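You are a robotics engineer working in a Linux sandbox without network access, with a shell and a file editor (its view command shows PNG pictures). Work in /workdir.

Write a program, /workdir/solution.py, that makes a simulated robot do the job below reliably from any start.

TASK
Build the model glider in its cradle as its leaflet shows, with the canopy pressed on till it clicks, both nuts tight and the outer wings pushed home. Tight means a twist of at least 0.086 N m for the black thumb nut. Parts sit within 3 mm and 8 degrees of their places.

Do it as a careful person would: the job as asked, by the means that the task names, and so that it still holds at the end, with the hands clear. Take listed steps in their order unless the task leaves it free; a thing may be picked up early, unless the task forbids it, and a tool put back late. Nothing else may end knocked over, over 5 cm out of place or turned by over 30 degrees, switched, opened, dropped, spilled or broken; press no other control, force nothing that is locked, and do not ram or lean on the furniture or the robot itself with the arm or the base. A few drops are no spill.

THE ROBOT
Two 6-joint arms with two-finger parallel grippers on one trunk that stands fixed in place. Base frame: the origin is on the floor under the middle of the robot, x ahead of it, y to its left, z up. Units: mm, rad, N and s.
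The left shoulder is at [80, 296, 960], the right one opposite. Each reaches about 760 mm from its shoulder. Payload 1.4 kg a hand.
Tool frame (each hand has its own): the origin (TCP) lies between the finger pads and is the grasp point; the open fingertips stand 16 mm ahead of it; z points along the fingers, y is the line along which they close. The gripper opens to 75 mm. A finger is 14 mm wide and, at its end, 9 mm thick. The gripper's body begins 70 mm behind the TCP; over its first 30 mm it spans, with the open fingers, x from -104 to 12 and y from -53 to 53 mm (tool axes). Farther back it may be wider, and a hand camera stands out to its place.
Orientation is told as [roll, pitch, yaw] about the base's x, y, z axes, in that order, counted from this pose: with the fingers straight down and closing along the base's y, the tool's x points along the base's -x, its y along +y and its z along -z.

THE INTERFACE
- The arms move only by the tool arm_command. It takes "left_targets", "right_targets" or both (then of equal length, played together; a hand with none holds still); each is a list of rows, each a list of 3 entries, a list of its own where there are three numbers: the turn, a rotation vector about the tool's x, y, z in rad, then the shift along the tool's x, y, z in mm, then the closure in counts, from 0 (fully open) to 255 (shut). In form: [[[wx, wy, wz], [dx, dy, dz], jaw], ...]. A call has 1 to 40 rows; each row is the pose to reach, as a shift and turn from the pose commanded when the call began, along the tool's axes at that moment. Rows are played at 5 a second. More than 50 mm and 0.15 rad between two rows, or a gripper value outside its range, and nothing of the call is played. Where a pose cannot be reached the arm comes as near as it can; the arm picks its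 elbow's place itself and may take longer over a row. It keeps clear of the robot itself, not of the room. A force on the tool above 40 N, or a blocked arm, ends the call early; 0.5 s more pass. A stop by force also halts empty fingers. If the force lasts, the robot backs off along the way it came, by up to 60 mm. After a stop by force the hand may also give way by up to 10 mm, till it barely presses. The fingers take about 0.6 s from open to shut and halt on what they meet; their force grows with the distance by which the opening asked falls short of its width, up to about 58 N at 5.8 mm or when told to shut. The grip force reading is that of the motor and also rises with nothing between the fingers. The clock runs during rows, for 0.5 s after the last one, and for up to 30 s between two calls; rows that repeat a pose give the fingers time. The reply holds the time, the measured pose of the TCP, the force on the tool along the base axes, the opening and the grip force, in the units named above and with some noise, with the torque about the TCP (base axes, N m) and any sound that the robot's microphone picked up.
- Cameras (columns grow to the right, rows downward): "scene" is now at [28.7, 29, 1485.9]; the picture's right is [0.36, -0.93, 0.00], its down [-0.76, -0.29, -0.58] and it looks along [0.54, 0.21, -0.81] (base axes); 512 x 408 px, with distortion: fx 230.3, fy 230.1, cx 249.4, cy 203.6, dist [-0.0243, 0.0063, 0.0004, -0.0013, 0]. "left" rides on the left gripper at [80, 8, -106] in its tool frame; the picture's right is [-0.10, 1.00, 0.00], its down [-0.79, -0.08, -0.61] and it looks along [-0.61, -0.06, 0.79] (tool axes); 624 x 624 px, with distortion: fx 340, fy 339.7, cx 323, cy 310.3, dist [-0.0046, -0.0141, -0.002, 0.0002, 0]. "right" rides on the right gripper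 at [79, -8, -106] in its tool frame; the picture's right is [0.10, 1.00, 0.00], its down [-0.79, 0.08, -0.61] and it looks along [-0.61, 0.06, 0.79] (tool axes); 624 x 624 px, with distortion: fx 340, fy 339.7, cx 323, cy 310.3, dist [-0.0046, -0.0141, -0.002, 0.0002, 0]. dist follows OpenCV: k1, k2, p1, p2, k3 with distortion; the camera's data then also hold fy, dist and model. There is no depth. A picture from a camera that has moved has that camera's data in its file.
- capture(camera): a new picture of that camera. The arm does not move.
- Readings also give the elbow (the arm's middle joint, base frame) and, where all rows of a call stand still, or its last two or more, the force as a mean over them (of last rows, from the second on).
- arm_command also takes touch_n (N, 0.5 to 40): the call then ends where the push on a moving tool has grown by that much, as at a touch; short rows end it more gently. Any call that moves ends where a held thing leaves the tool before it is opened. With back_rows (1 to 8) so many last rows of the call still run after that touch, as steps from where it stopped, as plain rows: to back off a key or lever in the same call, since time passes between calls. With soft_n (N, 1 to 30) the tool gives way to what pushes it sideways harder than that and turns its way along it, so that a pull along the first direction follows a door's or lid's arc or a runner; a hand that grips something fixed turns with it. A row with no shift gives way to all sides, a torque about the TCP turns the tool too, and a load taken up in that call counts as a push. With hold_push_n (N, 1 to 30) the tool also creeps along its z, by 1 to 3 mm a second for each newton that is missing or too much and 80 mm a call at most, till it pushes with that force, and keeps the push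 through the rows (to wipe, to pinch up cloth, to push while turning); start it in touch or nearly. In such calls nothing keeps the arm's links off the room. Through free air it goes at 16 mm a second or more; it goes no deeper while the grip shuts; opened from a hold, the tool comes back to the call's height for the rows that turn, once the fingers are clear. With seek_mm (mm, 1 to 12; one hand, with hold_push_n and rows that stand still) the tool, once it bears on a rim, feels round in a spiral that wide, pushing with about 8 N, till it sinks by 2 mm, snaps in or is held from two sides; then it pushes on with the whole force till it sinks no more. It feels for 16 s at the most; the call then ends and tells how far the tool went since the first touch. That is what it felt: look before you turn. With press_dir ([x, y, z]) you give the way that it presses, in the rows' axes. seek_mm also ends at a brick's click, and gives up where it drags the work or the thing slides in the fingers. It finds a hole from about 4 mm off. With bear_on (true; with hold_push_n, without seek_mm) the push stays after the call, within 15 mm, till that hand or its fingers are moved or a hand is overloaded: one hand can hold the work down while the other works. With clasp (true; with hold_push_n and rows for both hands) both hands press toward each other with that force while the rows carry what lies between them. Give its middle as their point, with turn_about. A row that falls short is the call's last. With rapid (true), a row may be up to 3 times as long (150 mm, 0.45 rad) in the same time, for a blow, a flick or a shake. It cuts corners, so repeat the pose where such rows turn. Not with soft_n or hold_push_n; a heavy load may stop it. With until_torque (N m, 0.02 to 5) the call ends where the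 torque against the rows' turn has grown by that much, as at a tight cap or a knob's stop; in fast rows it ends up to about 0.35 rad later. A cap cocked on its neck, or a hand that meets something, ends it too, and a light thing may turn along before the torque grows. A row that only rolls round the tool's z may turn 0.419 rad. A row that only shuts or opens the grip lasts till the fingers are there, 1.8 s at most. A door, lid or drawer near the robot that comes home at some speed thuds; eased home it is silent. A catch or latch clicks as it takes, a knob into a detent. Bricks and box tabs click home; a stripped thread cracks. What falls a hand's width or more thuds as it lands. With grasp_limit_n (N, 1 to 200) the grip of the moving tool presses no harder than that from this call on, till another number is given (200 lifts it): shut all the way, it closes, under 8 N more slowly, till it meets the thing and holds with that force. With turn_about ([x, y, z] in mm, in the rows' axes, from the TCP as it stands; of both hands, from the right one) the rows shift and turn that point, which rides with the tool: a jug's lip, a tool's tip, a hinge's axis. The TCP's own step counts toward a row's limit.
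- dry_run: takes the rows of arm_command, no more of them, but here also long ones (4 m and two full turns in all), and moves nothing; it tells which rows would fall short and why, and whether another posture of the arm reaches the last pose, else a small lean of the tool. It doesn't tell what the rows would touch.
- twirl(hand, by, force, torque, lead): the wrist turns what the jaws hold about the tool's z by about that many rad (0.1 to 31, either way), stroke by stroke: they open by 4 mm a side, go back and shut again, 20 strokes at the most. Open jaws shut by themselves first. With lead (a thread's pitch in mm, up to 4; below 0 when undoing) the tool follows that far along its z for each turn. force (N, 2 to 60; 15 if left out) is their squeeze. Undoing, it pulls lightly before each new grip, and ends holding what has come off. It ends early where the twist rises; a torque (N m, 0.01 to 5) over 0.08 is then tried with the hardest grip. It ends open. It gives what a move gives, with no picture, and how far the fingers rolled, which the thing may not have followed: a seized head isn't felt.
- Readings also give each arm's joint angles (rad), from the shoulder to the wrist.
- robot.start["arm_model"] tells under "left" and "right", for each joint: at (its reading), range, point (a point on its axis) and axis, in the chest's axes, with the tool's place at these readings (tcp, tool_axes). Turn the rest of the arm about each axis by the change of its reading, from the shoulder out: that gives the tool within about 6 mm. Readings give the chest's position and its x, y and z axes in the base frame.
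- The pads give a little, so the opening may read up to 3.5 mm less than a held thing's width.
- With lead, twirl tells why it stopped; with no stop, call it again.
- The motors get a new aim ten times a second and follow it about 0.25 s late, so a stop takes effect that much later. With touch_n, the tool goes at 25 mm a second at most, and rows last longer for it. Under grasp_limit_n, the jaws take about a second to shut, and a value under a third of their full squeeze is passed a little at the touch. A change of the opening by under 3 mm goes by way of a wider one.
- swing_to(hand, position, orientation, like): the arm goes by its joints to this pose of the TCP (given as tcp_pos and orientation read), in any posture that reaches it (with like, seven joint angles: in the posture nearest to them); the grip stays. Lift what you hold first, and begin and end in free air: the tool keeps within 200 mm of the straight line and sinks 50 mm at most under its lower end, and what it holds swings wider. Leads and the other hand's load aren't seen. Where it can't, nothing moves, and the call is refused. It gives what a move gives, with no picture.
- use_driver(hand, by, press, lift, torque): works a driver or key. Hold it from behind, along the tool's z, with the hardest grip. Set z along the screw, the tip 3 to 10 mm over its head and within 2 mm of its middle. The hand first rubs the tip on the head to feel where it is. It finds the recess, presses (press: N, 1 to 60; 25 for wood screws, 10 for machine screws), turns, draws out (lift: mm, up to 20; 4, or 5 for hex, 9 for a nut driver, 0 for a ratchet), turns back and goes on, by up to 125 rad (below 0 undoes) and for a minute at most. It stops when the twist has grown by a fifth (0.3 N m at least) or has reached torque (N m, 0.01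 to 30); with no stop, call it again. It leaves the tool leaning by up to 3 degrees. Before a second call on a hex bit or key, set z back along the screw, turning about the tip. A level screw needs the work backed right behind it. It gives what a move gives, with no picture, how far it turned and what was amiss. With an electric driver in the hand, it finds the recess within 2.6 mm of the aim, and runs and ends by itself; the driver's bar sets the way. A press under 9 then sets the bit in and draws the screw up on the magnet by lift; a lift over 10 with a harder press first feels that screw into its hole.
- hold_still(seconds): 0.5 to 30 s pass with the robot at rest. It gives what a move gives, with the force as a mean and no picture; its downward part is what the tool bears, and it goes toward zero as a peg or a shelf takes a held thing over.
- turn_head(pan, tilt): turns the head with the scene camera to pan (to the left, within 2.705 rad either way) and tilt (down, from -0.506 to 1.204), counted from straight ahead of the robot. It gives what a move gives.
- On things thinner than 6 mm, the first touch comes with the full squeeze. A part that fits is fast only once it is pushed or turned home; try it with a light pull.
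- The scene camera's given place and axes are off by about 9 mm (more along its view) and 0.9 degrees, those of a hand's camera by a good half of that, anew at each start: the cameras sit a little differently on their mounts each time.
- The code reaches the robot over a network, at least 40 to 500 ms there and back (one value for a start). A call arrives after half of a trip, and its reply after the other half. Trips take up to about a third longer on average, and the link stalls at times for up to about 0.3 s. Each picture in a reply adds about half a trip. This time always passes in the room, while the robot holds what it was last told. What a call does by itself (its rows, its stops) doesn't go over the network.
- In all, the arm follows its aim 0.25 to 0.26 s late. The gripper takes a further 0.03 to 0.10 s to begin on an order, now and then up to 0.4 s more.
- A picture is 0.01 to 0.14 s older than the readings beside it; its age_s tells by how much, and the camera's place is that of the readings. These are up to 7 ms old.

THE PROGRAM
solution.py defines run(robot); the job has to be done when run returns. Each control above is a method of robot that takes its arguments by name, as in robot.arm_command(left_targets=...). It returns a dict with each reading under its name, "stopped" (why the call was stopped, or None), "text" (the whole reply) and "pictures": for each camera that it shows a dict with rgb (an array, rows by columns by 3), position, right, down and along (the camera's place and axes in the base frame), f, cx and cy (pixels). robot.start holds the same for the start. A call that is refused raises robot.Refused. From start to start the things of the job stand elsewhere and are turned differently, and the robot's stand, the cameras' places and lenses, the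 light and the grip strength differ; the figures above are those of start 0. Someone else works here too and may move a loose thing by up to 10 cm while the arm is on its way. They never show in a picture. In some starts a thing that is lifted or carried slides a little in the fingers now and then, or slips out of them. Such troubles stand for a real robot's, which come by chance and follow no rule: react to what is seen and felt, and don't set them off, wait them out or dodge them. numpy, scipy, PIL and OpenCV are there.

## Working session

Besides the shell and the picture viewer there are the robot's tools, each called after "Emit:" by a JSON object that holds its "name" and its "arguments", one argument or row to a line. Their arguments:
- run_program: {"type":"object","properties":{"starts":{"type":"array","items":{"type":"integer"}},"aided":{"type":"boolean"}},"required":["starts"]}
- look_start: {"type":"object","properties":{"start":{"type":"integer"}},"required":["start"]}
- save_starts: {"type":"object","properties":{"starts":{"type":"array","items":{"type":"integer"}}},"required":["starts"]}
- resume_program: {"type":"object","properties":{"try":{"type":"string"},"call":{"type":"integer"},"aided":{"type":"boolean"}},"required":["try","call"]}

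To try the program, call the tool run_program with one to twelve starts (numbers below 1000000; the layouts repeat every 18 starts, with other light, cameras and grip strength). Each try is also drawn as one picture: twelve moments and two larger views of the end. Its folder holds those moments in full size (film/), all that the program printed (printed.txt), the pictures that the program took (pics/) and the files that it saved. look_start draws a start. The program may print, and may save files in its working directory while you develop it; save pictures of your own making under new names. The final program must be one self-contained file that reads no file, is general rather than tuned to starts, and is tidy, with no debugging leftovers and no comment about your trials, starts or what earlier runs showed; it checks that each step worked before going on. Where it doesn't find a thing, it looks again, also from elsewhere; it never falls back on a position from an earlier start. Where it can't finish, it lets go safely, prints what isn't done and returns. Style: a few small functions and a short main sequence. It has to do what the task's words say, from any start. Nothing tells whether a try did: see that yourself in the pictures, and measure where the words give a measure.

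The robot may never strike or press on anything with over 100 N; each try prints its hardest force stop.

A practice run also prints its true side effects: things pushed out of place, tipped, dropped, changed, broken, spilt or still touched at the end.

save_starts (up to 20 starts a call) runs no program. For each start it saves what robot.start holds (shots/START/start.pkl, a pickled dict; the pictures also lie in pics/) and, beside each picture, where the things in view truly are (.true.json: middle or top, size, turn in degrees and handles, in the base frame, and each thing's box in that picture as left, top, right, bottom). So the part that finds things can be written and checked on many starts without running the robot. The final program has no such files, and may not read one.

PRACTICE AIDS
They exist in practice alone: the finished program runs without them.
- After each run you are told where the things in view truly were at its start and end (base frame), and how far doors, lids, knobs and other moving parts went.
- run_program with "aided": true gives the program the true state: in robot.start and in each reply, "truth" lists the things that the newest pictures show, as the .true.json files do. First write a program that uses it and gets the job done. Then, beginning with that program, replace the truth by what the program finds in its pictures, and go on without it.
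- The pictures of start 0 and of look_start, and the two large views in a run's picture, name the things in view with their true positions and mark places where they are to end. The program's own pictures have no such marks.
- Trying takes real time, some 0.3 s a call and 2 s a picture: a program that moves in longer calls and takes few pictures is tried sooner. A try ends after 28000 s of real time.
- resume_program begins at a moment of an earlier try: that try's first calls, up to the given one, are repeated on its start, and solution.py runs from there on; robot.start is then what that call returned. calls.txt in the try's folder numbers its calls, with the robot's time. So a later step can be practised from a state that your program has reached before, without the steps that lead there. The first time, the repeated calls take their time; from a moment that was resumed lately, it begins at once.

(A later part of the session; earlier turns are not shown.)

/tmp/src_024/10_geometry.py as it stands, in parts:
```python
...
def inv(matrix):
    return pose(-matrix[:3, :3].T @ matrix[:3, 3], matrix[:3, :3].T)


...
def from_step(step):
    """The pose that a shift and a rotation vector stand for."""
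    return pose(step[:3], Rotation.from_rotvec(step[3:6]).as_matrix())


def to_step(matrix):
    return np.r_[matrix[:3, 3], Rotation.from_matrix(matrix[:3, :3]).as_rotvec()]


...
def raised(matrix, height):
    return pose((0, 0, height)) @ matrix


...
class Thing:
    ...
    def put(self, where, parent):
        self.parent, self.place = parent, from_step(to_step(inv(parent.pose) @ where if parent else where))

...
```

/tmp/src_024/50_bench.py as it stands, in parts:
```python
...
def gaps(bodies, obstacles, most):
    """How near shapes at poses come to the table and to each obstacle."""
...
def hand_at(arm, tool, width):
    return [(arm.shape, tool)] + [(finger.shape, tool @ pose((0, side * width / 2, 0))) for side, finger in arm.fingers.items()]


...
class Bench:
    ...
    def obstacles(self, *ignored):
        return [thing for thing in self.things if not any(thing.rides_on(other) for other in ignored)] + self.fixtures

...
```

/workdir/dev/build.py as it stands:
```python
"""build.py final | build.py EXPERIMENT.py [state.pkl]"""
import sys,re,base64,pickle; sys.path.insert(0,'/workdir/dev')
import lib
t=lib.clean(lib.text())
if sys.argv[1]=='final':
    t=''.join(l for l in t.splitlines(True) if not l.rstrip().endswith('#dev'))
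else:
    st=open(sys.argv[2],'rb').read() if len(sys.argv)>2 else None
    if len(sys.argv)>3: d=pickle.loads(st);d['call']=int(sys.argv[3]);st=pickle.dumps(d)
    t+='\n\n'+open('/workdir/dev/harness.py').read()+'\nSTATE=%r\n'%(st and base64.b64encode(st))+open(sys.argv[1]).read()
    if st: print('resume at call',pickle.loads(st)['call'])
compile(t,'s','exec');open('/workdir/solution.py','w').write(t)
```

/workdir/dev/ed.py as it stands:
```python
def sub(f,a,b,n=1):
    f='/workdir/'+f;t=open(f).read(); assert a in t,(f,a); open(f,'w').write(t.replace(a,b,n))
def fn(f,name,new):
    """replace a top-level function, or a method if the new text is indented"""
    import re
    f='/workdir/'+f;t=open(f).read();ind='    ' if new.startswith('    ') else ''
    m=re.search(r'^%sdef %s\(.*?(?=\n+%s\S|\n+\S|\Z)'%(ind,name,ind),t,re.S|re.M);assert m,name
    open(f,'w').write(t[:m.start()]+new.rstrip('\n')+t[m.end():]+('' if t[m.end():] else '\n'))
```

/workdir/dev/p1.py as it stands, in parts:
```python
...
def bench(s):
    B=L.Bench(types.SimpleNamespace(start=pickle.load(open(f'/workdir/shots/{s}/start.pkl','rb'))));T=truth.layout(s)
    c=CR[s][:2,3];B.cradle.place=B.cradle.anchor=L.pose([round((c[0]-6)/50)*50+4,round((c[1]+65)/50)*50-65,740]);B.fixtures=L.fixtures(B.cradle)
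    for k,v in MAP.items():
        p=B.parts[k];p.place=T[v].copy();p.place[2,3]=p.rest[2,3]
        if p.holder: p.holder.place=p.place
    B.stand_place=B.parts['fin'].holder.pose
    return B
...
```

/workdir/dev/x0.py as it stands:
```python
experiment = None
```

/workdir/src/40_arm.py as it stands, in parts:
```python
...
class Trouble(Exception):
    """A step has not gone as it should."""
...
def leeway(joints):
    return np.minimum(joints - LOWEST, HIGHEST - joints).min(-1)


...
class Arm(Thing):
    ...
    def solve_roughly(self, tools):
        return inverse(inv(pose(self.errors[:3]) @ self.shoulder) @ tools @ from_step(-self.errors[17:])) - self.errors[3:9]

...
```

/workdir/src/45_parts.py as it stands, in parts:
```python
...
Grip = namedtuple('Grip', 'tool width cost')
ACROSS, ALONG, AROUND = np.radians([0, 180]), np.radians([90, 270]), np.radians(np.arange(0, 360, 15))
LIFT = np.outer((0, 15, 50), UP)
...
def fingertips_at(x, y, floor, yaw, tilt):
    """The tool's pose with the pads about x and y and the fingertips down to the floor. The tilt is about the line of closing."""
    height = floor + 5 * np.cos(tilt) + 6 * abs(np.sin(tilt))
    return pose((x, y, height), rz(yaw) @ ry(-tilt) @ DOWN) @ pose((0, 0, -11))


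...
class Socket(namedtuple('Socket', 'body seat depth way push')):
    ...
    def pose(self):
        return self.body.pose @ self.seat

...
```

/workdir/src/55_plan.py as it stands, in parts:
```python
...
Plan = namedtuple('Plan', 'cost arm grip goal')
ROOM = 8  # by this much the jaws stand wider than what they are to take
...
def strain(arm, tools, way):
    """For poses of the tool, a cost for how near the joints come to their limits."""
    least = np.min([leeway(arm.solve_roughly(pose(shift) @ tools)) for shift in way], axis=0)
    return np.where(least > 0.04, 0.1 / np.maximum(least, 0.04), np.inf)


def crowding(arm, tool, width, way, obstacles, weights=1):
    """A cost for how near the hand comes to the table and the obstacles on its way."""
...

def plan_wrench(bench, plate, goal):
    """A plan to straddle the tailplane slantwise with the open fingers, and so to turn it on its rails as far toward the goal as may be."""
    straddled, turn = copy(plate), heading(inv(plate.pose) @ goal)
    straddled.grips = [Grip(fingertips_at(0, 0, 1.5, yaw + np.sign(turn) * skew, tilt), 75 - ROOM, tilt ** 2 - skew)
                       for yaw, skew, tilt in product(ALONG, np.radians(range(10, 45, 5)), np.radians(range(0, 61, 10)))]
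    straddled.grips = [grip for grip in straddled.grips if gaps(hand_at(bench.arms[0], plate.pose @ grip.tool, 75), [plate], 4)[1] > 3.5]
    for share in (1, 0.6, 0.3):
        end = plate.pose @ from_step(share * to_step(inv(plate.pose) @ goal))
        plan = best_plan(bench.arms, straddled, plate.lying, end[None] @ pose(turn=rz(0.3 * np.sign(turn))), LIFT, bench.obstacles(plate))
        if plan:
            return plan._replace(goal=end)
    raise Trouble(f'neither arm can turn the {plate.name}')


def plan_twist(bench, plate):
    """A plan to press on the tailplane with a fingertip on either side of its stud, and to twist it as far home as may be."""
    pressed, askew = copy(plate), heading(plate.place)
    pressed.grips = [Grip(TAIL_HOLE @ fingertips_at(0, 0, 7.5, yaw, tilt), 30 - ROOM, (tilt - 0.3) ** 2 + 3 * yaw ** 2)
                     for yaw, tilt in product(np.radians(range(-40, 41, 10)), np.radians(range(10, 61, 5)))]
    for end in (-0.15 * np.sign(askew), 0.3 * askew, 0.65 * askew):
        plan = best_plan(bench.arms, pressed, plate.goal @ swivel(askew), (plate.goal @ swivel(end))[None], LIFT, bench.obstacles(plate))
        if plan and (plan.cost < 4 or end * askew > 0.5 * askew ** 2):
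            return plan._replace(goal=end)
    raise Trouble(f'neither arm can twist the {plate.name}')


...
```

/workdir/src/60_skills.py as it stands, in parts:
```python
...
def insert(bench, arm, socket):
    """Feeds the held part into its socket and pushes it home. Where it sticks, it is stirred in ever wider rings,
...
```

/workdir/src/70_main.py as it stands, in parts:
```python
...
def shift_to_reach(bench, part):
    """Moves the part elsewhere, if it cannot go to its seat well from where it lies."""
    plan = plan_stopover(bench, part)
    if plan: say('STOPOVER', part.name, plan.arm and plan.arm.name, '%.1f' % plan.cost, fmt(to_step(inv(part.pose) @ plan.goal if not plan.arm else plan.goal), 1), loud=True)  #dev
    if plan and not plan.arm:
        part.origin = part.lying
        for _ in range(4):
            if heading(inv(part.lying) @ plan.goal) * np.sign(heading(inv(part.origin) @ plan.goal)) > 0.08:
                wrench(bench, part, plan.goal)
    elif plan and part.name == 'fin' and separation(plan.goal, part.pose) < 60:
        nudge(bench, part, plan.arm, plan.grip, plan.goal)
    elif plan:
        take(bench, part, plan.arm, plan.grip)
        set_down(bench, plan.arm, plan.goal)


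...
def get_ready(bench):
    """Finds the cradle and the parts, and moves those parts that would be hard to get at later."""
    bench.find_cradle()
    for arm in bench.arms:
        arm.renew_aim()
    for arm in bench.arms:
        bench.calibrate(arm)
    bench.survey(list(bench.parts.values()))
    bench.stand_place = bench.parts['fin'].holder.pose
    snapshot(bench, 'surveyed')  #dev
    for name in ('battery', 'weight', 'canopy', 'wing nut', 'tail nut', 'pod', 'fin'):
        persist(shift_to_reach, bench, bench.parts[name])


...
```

View /tmp/m1.png

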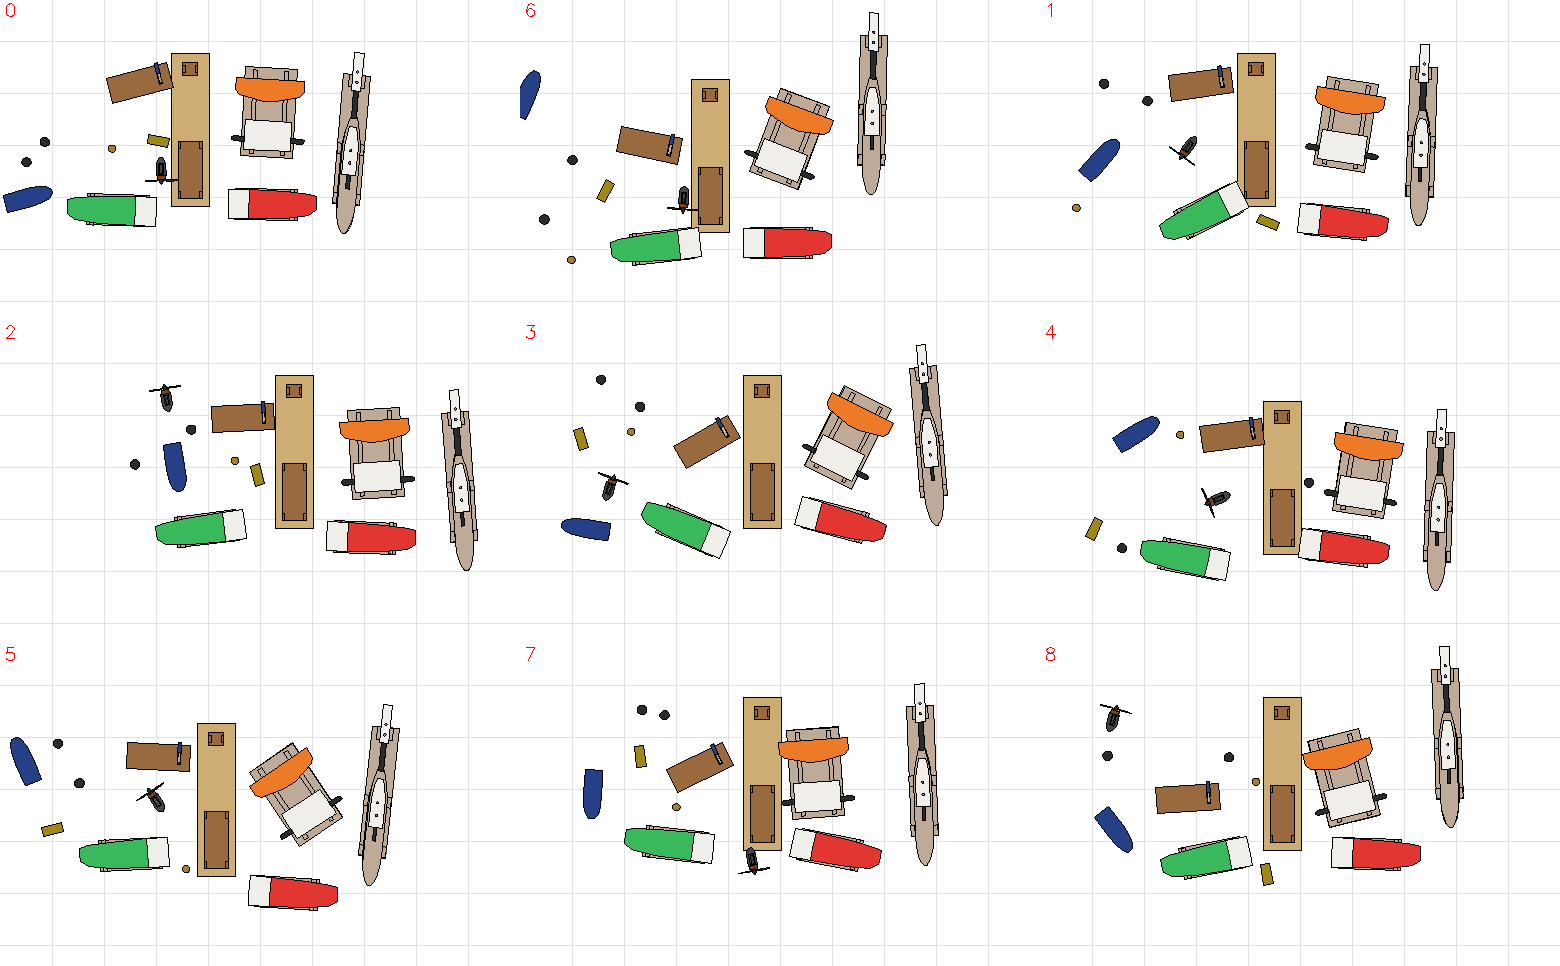

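```bash
cd /workdir; export OMP_NUM_THREADS=1; cat > /tmp/w1.py <<'E'
import sys; sys.path.insert(0,'/workdir/dev')
import p1,numpy as np,itertools
L=p1.L
for s in eval(sys.argv[1]):
    B=p1.bench(s);p=B.parts['tailplane'];print(s,L.to_step(p.pose).round(2))
    for k in ('fuselage','battery','weight','canopy'): B.parts[k].put(B.parts[k].goal,B.parts[k].body)
    for sign in (1,-1):
      for tilt in range(0,71,10):
        o=[]
        for skew in range(0,50,5):
            best='.'
            for yaw in L.ALONG:
                t=L.fingertips_at(0,0,1.5,yaw+sign*np.radians(skew),np.radians(tilt))
                g=L.gaps(L.hand_at(B.arms[0],p.pose@t,75),[p],9)[1]
                for a in B.arms:
                    lw=L.leeway(a.solve_roughly(p.pose@t));l2=L.leeway(a.solve_roughly(L.raised(p.pose@t,50)))
                    if min(lw,l2)>0.0: best='%s%.2f/%.0f'%(a.name[0],min(lw,l2),g)
            o.append('%-9s'%best)
        print(sign,tilt,' '.join(o))
E
python3 /tmp/w1.py "[0,6]"; sed -n 1,166p src/20_models.py | grep -n -A14 -E "def (finger_shape|hand_shape|tailplane_shape|rack_shape)"
```

```text
0 [ 6.07e+02 -1.80e+01  7.58e+02  0.00e+00  0.00e+00 -5.00e-02]
1 0 .         .         .         .         .         .         .         .         .         .        
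1 10 .         .         .         .         .         .         .         .         .         .        
1 20 .         .         .         .         .         .         .         .         .         .        
1 30 .         .         .         .         .         .         .         .         .         .        
1 40 .         .         .         .         .         .         l0.08/7   l0.23/5   l0.32/3   l0.38/2  
1 50 .         .         .         l0.17/9   l0.37/9   l0.51/8   l0.61/6   l0.68/4   l0.74/3   l0.79/2  
1 60 r0.21/9   .         l0.35/9   l0.55/9   l0.68/8   l0.79/7   l0.87/5   l0.94/4   l0.99/2   l1.01/1  
1 70 r0.42/9   l0.37/9   l0.51/9   l0.59/8   l0.67/6   l0.76/5   l0.85/3   l0.94/2   l0.88/1   l0.83/0  
-1 0 .         .         .         .         .         .         .         .         .         .        
-1 10 .         .         .         .         .         .         .         .         .         .        
-1 20 .         .         .         .         .         .         .         .         .         .        
-1 30 .         .         .         .         .         .         .         .         .         .        
-1 40 .         .         .         r0.04/9   r0.25/9   r0.37/8   r0.46/6   r0.52/5   r0.57/3   r0.61/2  
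-1 50 .         r0.14/9   r0.38/9   r0.54/9   r0.65/9   r0.74/7   r0.81/6   r0.86/4   r0.91/3   r0.94/2  
-1 60 r0.21/9   r0.49/9   r0.66/9   r0.75/9   r0.82/8   r0.90/7   r0.99/5   r1.04/4   r1.05/2   r1.07/1  
-1 70 r0.42/9   r0.48/9   r0.55/9   r0.63/8   r0.72/6   r0.81/5   r0.90/4   r0.84/2   r0.79/1   r0.75/0  
6 [ 5.53e+02 -3.30e+01  7.58e+02  0.00e+00  0.00e+00 -3.70e-01]
1 0 .         .         .         .         .         .         .         .         .         .        
1 10 .         .         .         .         .         .         .         .         .         .        
1 20 .         .         .         .         .         .         .         .         .         .        
1 30 r0.53/9   r0.47/9   r0.38/9   r0.28/9   r0.13/9   .         .         .         .         l0.13/2  
1 40 r0.84/9   r0.77/9   r0.68/9   r0.58/9   r0.45/9   l0.21/8   l0.38/7   l0.49/5   l0.58/3   l0.65/2  
1 50 r0.92/9   r0.86/9   r0.81/9   l0.09/9   l0.38/9   l0.56/8   l0.69/6   l0.79/4   l0.87/3   l0.94/2  
1 60 r0.80/9   r0.72/9   r0.66/9   l0.39/9   l0.60/8   l0.65/7   l0.71/5   l0.78/4   l0.86/2   l0.94/1  
1 70 r0.69/9   r0.60/9   l0.23/9   l0.39/8   l0.44/6   l0.51/5   l0.59/3   l0.67/2   l0.77/1   l0.86/0  
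-1 0 .         .         .         .         .         .         .         .         .         .        
-1 10 .         .         .         .         .         .         .         .         .         .        
-1 20 .         .         r0.03/9   r0.10/9   r0.14/9   r0.17/8   r0.19/7   r0.20/5   r0.21/4   r0.20/2  
-1 30 r0.53/9   r0.59/9   r0.63/9   r0.67/9   r0.70/9   r0.72/8   r0.74/7   r0.75/5   r0.75/4   r0.75/2  
-1 40 r0.84/9   r0.90/9   r0.95/9   r0.99/9   r1.02/9   r1.05/8   r1.07/6   r1.08/5   r1.08/3   r1.08/2  
-1 50 r0.92/9   r0.99/9   r1.05/9   r1.13/9   r1.20/9   r1.21/7   r1.22/6   r1.23/4   r1.23/3   r1.23/2  
-1 60 r0.80/9   r0.88/9   r0.96/9   r1.02/9   r0.97/8   r0.93/7   r0.90/5   r0.88/4   r0.87/2   r0.88/1  
-1 70 r0.69/9   r0.78/9   r0.74/9   r0.67/8   r0.62/6   r0.58/5   r0.55/4   r0.53/2   r0.53/1   r0.53/0  
95:def tailplane_shape():
96-    top, tip = ~5.74, ~66.18
97-    return Shape([('orange', slab([(~-21.29, ~12.00), (~-10.30, ~58.09), (~-1.22, tip), (21, tip)], 0, top))],
98-                 [('hole', ring(~-7.19, top, ~2.93), UP), ('hole', ring(~12.84, top, ~2.41), UP)])
99-
100-
101-def pod_shape():
102-    axis, radius, rear, hub, prop, half, tab = ~48.75, ~9.15, ~12.06, ~19.08, ~22.10, ~4.46, ~8.59
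103-    stations = ((3, 0.5, ~2.41), (~15.41, ~1.09, ~4.09), (~30.24, 0.8, ~2.17))
104-    blade = np.array([(prop + s * dx, y, s * dz) for y, dx, dz in stations for s in (1, -1)] + [(prop + 1, 13, 0), (prop - 1, 13, 0)])
105-    return Shape([('grey', lying(axis, (~-22.15, ~2.20), (~-17.07, ~7.13), (~-9.11, radius), (rear, radius))),
106-                  ('copper', lying(axis, (rear, 7.5), (hub, 7.5))), ('black', lying(axis, (hub, ~3.75), (~24.70, ~3.58), (~29.49, 0.5), count=10)),
107-                  ('black', blade + (0, 0, axis)), ('black', blade * (1, -1, -1) + (0, 0, axis)),
108-                  ('grey', box(~-10.57, ~10.49, -half, half, 12, axis - 7)), ('grey', box(-tab, tab, -2.5, 2.5, 0, 12))])
109-
--
137:def rack_shape(front, rear, half, rail):
138-    """A holder's plate and its two rails, under a part that lies on them."""
139-    return Shape([('', box(front, rear, -half, half, -18, -12))]
140-                 + [('', box(front + 5, rear - 5, y - 4, y + 4, -12, 0)) for y in (rail, -rail)])
141-
142-
143-def trestle_shape():
144-    """The fuselage's holder, under the fuselage."""
145-    cheeks = [box(x, x + 20, y, y + 8, 0, 16) for x, y in product((-60, 36), (-26, 18))]
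146-    return Shape([('', block) for block in (box(-61, 189, -26, 26, -16, 0), box(165, 189, -15, 15, 0, 16), *cheeks)])
147-
148-
149-def stand_shape():
150-    """The fin's holder with its spare slot, under the fin."""
151-    return Shape([('wood', box(-25, 25, -20, 100, -20, 0))], [('hole', oblong(-10.3, 10.3, 3.3, 0) + SPARE_SLOT, UP)])
--
154:def finger_shape(side):
155-    """A finger in the tool's frame, with the jaws shut."""
156-    sections = ((16, -6.6, 5.7, 0.3, 2.7), (2.2, -18.6, 5.8, 0.35, 5.0), (-12.8, -31.9, 5.9, 1.15, 7.7), (-54.4, -68.7, 6.2, 3.5, 25.0))
157-    corners = np.array([(x, side * y, z) for z, far, near, inner, outer in sections for x in (far, near) for y in (inner, outer)])
158-    return Shape([('', corners[k:k + 8]) for k in (0, 4, 8)] + [('', box(-97, 6.2, -25 * side, 26 * side, -64, -55))],
159-                 [('hole', corners[[2, 6, 14, 15, 11, 3]], (1, 0, 0)), ('hole', corners[[0, 4, 12, 14, 6, 2]], (0, -side, 0))])
160-
161-
162:def hand_shape():
163-    """The gripper's body, the wrist and the camera on its stalk, in the tool's frame."""
164-    camera = apply(pose((80, 0, -106), ry(-0.66)), box(-15, 15, -24, 24, -28, 0))
165-    return Shape([('black', box(-104, 12, -53, 53, -100, -62)), ('', upright(-44, (-200, 70), (-125, 70), (-100, 35), count=8)),
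166-                  ('black', camera), ('', box(0, 85, -20, 20, -140, -112))])
```

```bash
cd /workdir; export OMP_NUM_THREADS=1; cat > /tmp/w1.py <<'E'
import sys; sys.path.insert(0,'/workdir/dev')
import p1,numpy as np,itertools
L=p1.L
for s in eval(sys.argv[1]):
    B=p1.bench(s);p=B.parts['tailplane'];print(s,L.to_step(p.pose).round(2))
    if len(sys.argv)>2:
      for k in ('fuselage','battery','weight','canopy'): B.parts[k].put(B.parts[k].goal,B.parts[k].body)
    ob=B.obstacles(p);names=['table']+[o.name[:4] for o in ob]
    for sign in (1,):
      for tilt in range(30,56,5):
        o=[]
        for skew in range(15,130,10):
            best='.'
            for yaw in L.ALONG:
                t=L.fingertips_at(0,0,1.5,yaw+sign*np.radians(skew),np.radians(tilt))
                for a in B.arms[:1]:
                    lw=L.leeway(a.solve_roughly(p.pose@t));l2=L.leeway(a.solve_roughly(L.raised(p.pose@t,50)))
                    if min(lw,l2)>0.0:
                        g=L.gaps(L.hand_at(B.arms[0],p.pose@t,75),ob,9)
                        best='%.2f/%.0f%s'%(min(lw,l2),g.min(),names[g.argmin()][:3])
            o.append('%-10s'%best)
        print(tilt,' '.join(o))
E
python3 /tmp/w1.py "[0,6]";python3 /tmp/w1.py "[0,6]" 1
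```

```text
0 [ 6.07e+02 -1.80e+01  7.58e+02  0.00e+00  0.00e+00 -5.00e-02]
30 .          .          .          .          .          .          .          .          .          .          .          .         
35 .          .          .          .          0.05/2tai  0.09/2tai  .          .          .          .          .          .         
40 .          .          0.23/2win  0.38/2win  0.45/2tai  0.47/2tai  0.43/2win  0.33/3win  0.11/3win  .          .          .         
45 .          0.29/5win  0.50/-5cra 0.61/-5cra 0.67/2tai  0.69/2tai  0.65/2win  0.57/3win  0.42/3win  0.12/2win  .          .         
50 0.17/8win  0.51/5win  0.68/-7cra 0.79/-7cra 0.84/2tai  0.85/1tai  0.82/2win  0.75/3win  0.62/3win  0.39/2win  .          .         
55 0.39/4cra  0.66/4cra  0.82/-8cra 0.92/-8cra 0.98/2win  0.99/2win  0.96/2win  0.89/3win  0.76/3win  0.57/2win  0.18/2tai  .         
6 [ 5.53e+02 -3.30e+01  7.58e+02  0.00e+00  0.00e+00 -3.70e-01]
30 .          .          .          0.13/1win  0.29/2tai  0.36/1win  0.39/2tai  0.38/3win  0.32/3win  0.21/2win  .          .         
35 .          .          0.27/2tai  0.45/1tai  0.56/2tai  0.62/2tai  0.64/2tai  0.63/3win  0.59/3win  0.50/1win  0.35/2tai  0.05/1win 
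40 .          0.21/5tai  0.49/2tai  0.65/2tai  0.75/2tai  0.81/2tai  0.83/2win  0.82/3win  0.78/3win  0.70/2win  0.56/1tai  0.35/2tai 
45 .          0.41/5tai  0.66/2tai  0.81/2win  0.91/2tai  0.97/2win  0.99/2win  0.98/3win  0.93/3win  0.85/2win  0.72/2tai  0.52/2tai 
50 0.09/-8cra 0.56/5tai  0.79/2win  0.94/1win  1.04/2tai  1.10/1tai  1.12/2win  1.11/3win  1.07/3win  0.98/2win  0.85/2tai  0.66/1tai 
55 0.27/-8cra 0.68/4cra  0.85/2win  0.99/1tai  1.11/-0cra 1.13/2tai  1.14/2win  1.13/3win  1.12/3win  1.05/2win  0.90/2tai  0.77/2tai 
0 [ 6.07e+02 -1.80e+01  7.58e+02  0.00e+00  0.00e+00 -5.00e-02]
30 .          .          .          .          .          .          .          .          .          .          .          .         
35 .          .          .          .          0.05/2tai  0.09/2tai  .          .          .          .          .          .         
40 .          .          0.23/-6fus 0.38/-2fus 0.45/2tai  0.47/2tai  0.43/2win  0.33/3win  0.11/3win  .          .          .         
45 .          0.29/-13fus 0.50/-11fus 0.61/-5cra 0.67/2tai  0.69/2tai  0.65/2win  0.57/3win  0.42/3win  0.12/2win  .          .         
50 0.17/-10fus 0.51/-12fus 0.68/-11fus 0.79/-7cra 0.84/2tai  0.85/1tai  0.82/2win  0.75/3win  0.62/3win  0.39/2win  .          .         
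55 0.39/-13fus 0.66/-13fus 0.82/-10fus 0.92/-8cra 0.98/2win  0.99/2win  0.96/2win  0.89/3win  0.76/3win  0.57/2win  0.18/2tai  .         
6 [ 5.53e+02 -3.30e+01  7.58e+02  0.00e+00  0.00e+00 -3.70e-01]
30 .          .          .          0.13/1win  0.29/2tai  0.36/1win  0.39/2tai  0.38/3win  0.32/3win  0.21/2win  .          .         
35 .          .          0.27/2tai  0.45/1tai  0.56/2tai  0.62/2tai  0.64/2tai  0.63/3win  0.59/3win  0.50/1win  0.35/2tai  0.05/1win 
40 .          0.21/-2fus 0.49/-2fus 0.65/-2fus 0.75/2fus  0.81/2tai  0.83/2win  0.82/3win  0.78/3win  0.70/2win  0.56/1tai  0.35/2tai 
45 .          0.41/-5fus 0.66/-4fus 0.81/-3fus 0.91/0fus  0.97/2win  0.99/2win  0.98/3win  0.93/3win  0.85/2win  0.72/2tai  0.52/2tai 
50 0.09/-9fus 0.56/-5fus 0.79/-4fus 0.94/-4fus 1.04/-0fus 1.10/1tai  1.12/2win  1.11/3win  1.07/3win  0.98/2win  0.85/2tai  0.66/1tai 
55 0.27/-9fus 0.68/-4fus 0.85/-4fus 0.99/-4fus 1.11/-2fus 1.13/2tai  1.14/2win  1.13/3win  1.12/3win  1.05/2win  0.90/2tai  0.77/2tai 
```

```bash
cd /workdir; export OMP_NUM_THREADS=1; cat > /tmp/e.py <<'E'
import sys; sys.path.insert(0,'/workdir/dev')
from ed import *
fn('src/55_plan.py','plan_wrench','''def plan_wrench(bench, plate, goal):
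    """A plan to straddle the tailplane slantwise with the open fingers, and so to turn it on its rails as far toward the goal as may be."""
    step, obstacles, plans = to_step(inv(plate.lying) @ goal), bench.obstacles(plate), []
    skews = np.sign(step[5]) * np.r_[0.58, 0.7, np.linspace(0.82, 0.82 + abs(step[5]), 9)]
    for arm, yaw, tilt in product(bench.arms, ALONG, np.radians(range(0, 56, 5))):
        tools = [fingertips_at(0, 0, 1.5, yaw + skew, tilt) for skew in skews]
        costs = strain(arm, plate.lying @ tools, LIFT)
        costs += [cost < np.inf and crowding(arm, plate.lying @ tool, 75 - ROOM, LIFT[:2], obstacles) for tool, cost in zip(tools, costs)]
        for share, cost in zip(np.arange(1, 9) / 8, np.maximum.accumulate(costs)[3:]):
            plans.append(Plan(cost + tilt ** 2 - 5 * share, arm, Grip(tools[0], 75 - ROOM, 0), plate.lying @ from_step(share * step)))
    plan = min(plans, key=lambda plan: plan.cost)
    if plan.cost == np.inf:
        raise Trouble(f'neither arm can turn the {plate.name}')
    return plan
''')
sub('src/70_main.py',"'pod', 'fin'):","'pod', 'fin', 'tailplane'):")
sub('src/55_plan.py',"(plan.cost < 4 or","(plan.cost < 4.6 or")
E
python3 /tmp/e.py; (python3 dev/mock.py "[0,1,2,3,4,5,6,7,8]" > /tmp/a.txt & python3 dev/mock.py "[9,10,11,12,13,14,15,16,17]" > /tmp/b.txt; wait); cat /tmp/a.txt /tmp/b.txt | sed 's/STOPOVER/>/g' | cut -c1-520
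```

```text
0 22s 352 calls > pod left 1.1 [474.0 351.3 740.0 0.0 0.0 1.6] | > fin left 1.4 [610.8 271.0 760.0 0.0 0.0 0.3] | > tailplane None 0.0 [0.0 0.0 0.0 0.0 0.0 1.0] | WRENCH left -2.0 [-4 6 18 -20 -36 -54] [0.00 0.00 0.00 0.00 0.00 0.84] | WRENCH right -3.1 [-4 7 17 -22 -41 -53] [0.00 0.00 0.00 0.00 0.00 0.12] | TWISTPLAN left 3.9 [-15 3 23 -8 -44 -19] -0.15 | st left24 | st left17
1 24s 373 calls > battery left 0.9 [434.0 285.0 740.0 0.0 0.0 3.1] | > canopy left 2.2 [414.0 365.0 740.0 0.0 0.0 1.6] | > pod left 1.0 [474.0 201.3 740.0 0.0 0.0 1.6] | > fin left 1.4 [613.2 231.0 760.0 0.0 0.0 0.1] | TWISTPLAN left 3.8 [-15 -1 22 4 -50 9] 0.15 | st left24 | st left14
2 15s 328 calls > fin left 1.6 [594.0 73.4 760.0 0.0 0.0 0.1] | TWISTPLAN right 4.0 [-14 -6 22 19 -52 37] 0.15 | st right24 | st right12
3 13s 347 calls > fin left 1.3 [530.4 176.9 760.0 0.0 0.0 0.5] | TWISTPLAN left 3.7 [-15 -3 22 9 -49 19] -0.72 | TWISTPLAN left 3.8 [-15 -1 22 4 -50 9] 0.15 | st left24 | st left8
4 18s 352 calls > tail nut left 2.5 [444.0 275.0 740.0 -0.0 -0.0 -2.9] | > pod right 2.5 [420.3 175.0 740.0 0.0 0.0 0.0] | > fin left 1.2 [557.2 171.0 760.0 0.0 0.0 0.1] | TWISTPLAN left 3.5 [-13 1 24 -3 -35 -10] 0.15 | st left24 | st left18
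5 16s 329 calls > canopy left 2.6 [504.0 425.0 740.0 0.0 0.0 1.6] | > fin left 1.1 [565.0 236.3 760.0 0.0 0.0 -0.0] | TWISTPLAN left 3.8 [-13 5 24 -14 -38 -38] -0.15 | st left24 | st left21
6 22s 334 calls > canopy left 2.4 [444.0 475.0 740.0 0.0 0.0 -1.6] | > pod left 2.7 [401.4 252.4 740.0 0.0 0.0 0.8] | > tailplane None 0.0 [-8.2 -5.7 0.0 0.0 0.0 0.6] | WRENCH left -2.9 [-3 5 18 -17 -32 -55] [-8.19 -5.74 0.00 0.00 0.00 0.61] | TWISTPLAN left 3.2 [-13 0 24 0 -30 0] -0.15 | st left24 | st left24
7 17s 351 calls > pod left 1.5 [391.4 397.6 740.0 0.0 0.0 -0.8] | > fin left 1.2 [526.0 191.0 760.0 0.0 0.0 0.5] | TWISTPLAN left 3.8 [-15 -1 22 4 -50 9] 0.15 | st left24 | st left8
8 18s 325 calls > tailplane None 0.0 [0.0 0.0 0.0 0.0 0.0 -0.4] | WRENCH right -3.2 [-3 -4 19 12 -23 56] [0.00 0.00 0.00 0.00 0.00 -0.38] | TWISTPLAN left 3.8 [-15 -1 22 4 -50 9] 0.15 | st left24 | st left8
9 19s 322 calls > fin left 1.3 [570.6 133.5 760.0 0.0 0.0 -0.1] | TWISTPLAN left 3.7 [-14 1 24 -3 -40 -10] 0.15 | st right24 | st right17
10 16s 324 calls > canopy left 2.3 [424.0 475.0 740.0 0.0 0.0 -1.6] | > pod left 1.1 [341.4 477.6 740.0 0.0 0.0 -0.8] | TWISTPLAN left 3.3 [-13 0 24 0 -30 0] -0.15 | st left24 | st left24
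11 17s 338 calls > pod left 1.0 [440.3 105.0 740.0 0.0 0.0 0.0] | > fin left 1.3 [561.4 135.3 760.0 0.0 0.0 0.2] | TWISTPLAN left 3.7 [-14 1 24 -3 -40 -10] 0.15 | st right24 | st right17
12 15s 357 calls > canopy left 2.6 [454.0 275.0 740.0 0.0 0.0 0.0] | > pod left 1.1 [434.0 191.3 740.0 0.0 0.0 1.6] | > fin left 1.7 [623.2 49.7 760.0 0.0 0.0 0.0] | TWISTPLAN right 4.0 [-14 -6 22 19 -52 37] 0.15 | st right24 | st right12
13 18s 347 calls > pod left 1.5 [420.3 305.0 740.0 0.0 0.0 0.0] | > fin left 1.4 [586.6 131.2 760.0 0.0 0.0 0.1] | > tailplane None 0.0 [0.0 0.0 0.0 0.0 0.0 -0.4] | WRENCH right -3.2 [-3 -5 18 15 -27 55] [0.00 0.00 0.00 0.00 0.00 -0.38] | TWISTPLAN left 3.7 [-14 1 24 -3 -40 -10] 0.15 | st right24 | st right17
14 18s 298 calls > tail nut left 2.1 [414.0 195.0 740.0 0.0 0.0 -0.5] | st right24 | st right24
15 25s 314 calls > canopy left 2.1 [454.0 285.0 740.0 0.0 0.0 1.6] | > tail nut left 4.5 [394.0 185.0 740.0 -0.0 -0.0 -2.9] | st right24 | st right22
16 22s 317 calls > tail nut left 2.1 [414.0 265.0 740.0 0.0 0.0 2.1] | > fin left 1.3 [504.4 118.6 760.0 0.0 0.0 0.0] | st right24 | st right22
17 16s 316 calls > tailplane None 0.0 [0.0 0.0 0.0 0.0 0.0 -0.4] | WRENCH right -3.2 [-2 -3 19 10 -18 56] [0.00 0.00 0.00 0.00 0.00 -0.38] | TWISTPLAN right 4.0 [-14 -6 22 19 -52 37] 0.15 | st right24 | st right12
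```

```bash
cd /workdir; python3 dev/build.py dev/x0.py; rm -rf /tmp/src_025; cp -r src /tmp/src_025; df -h /workdir | tail -1; du -sh runs
```

```text
/dev/vda        252G  4.4G   77G   6% /
2.9G	runs
```

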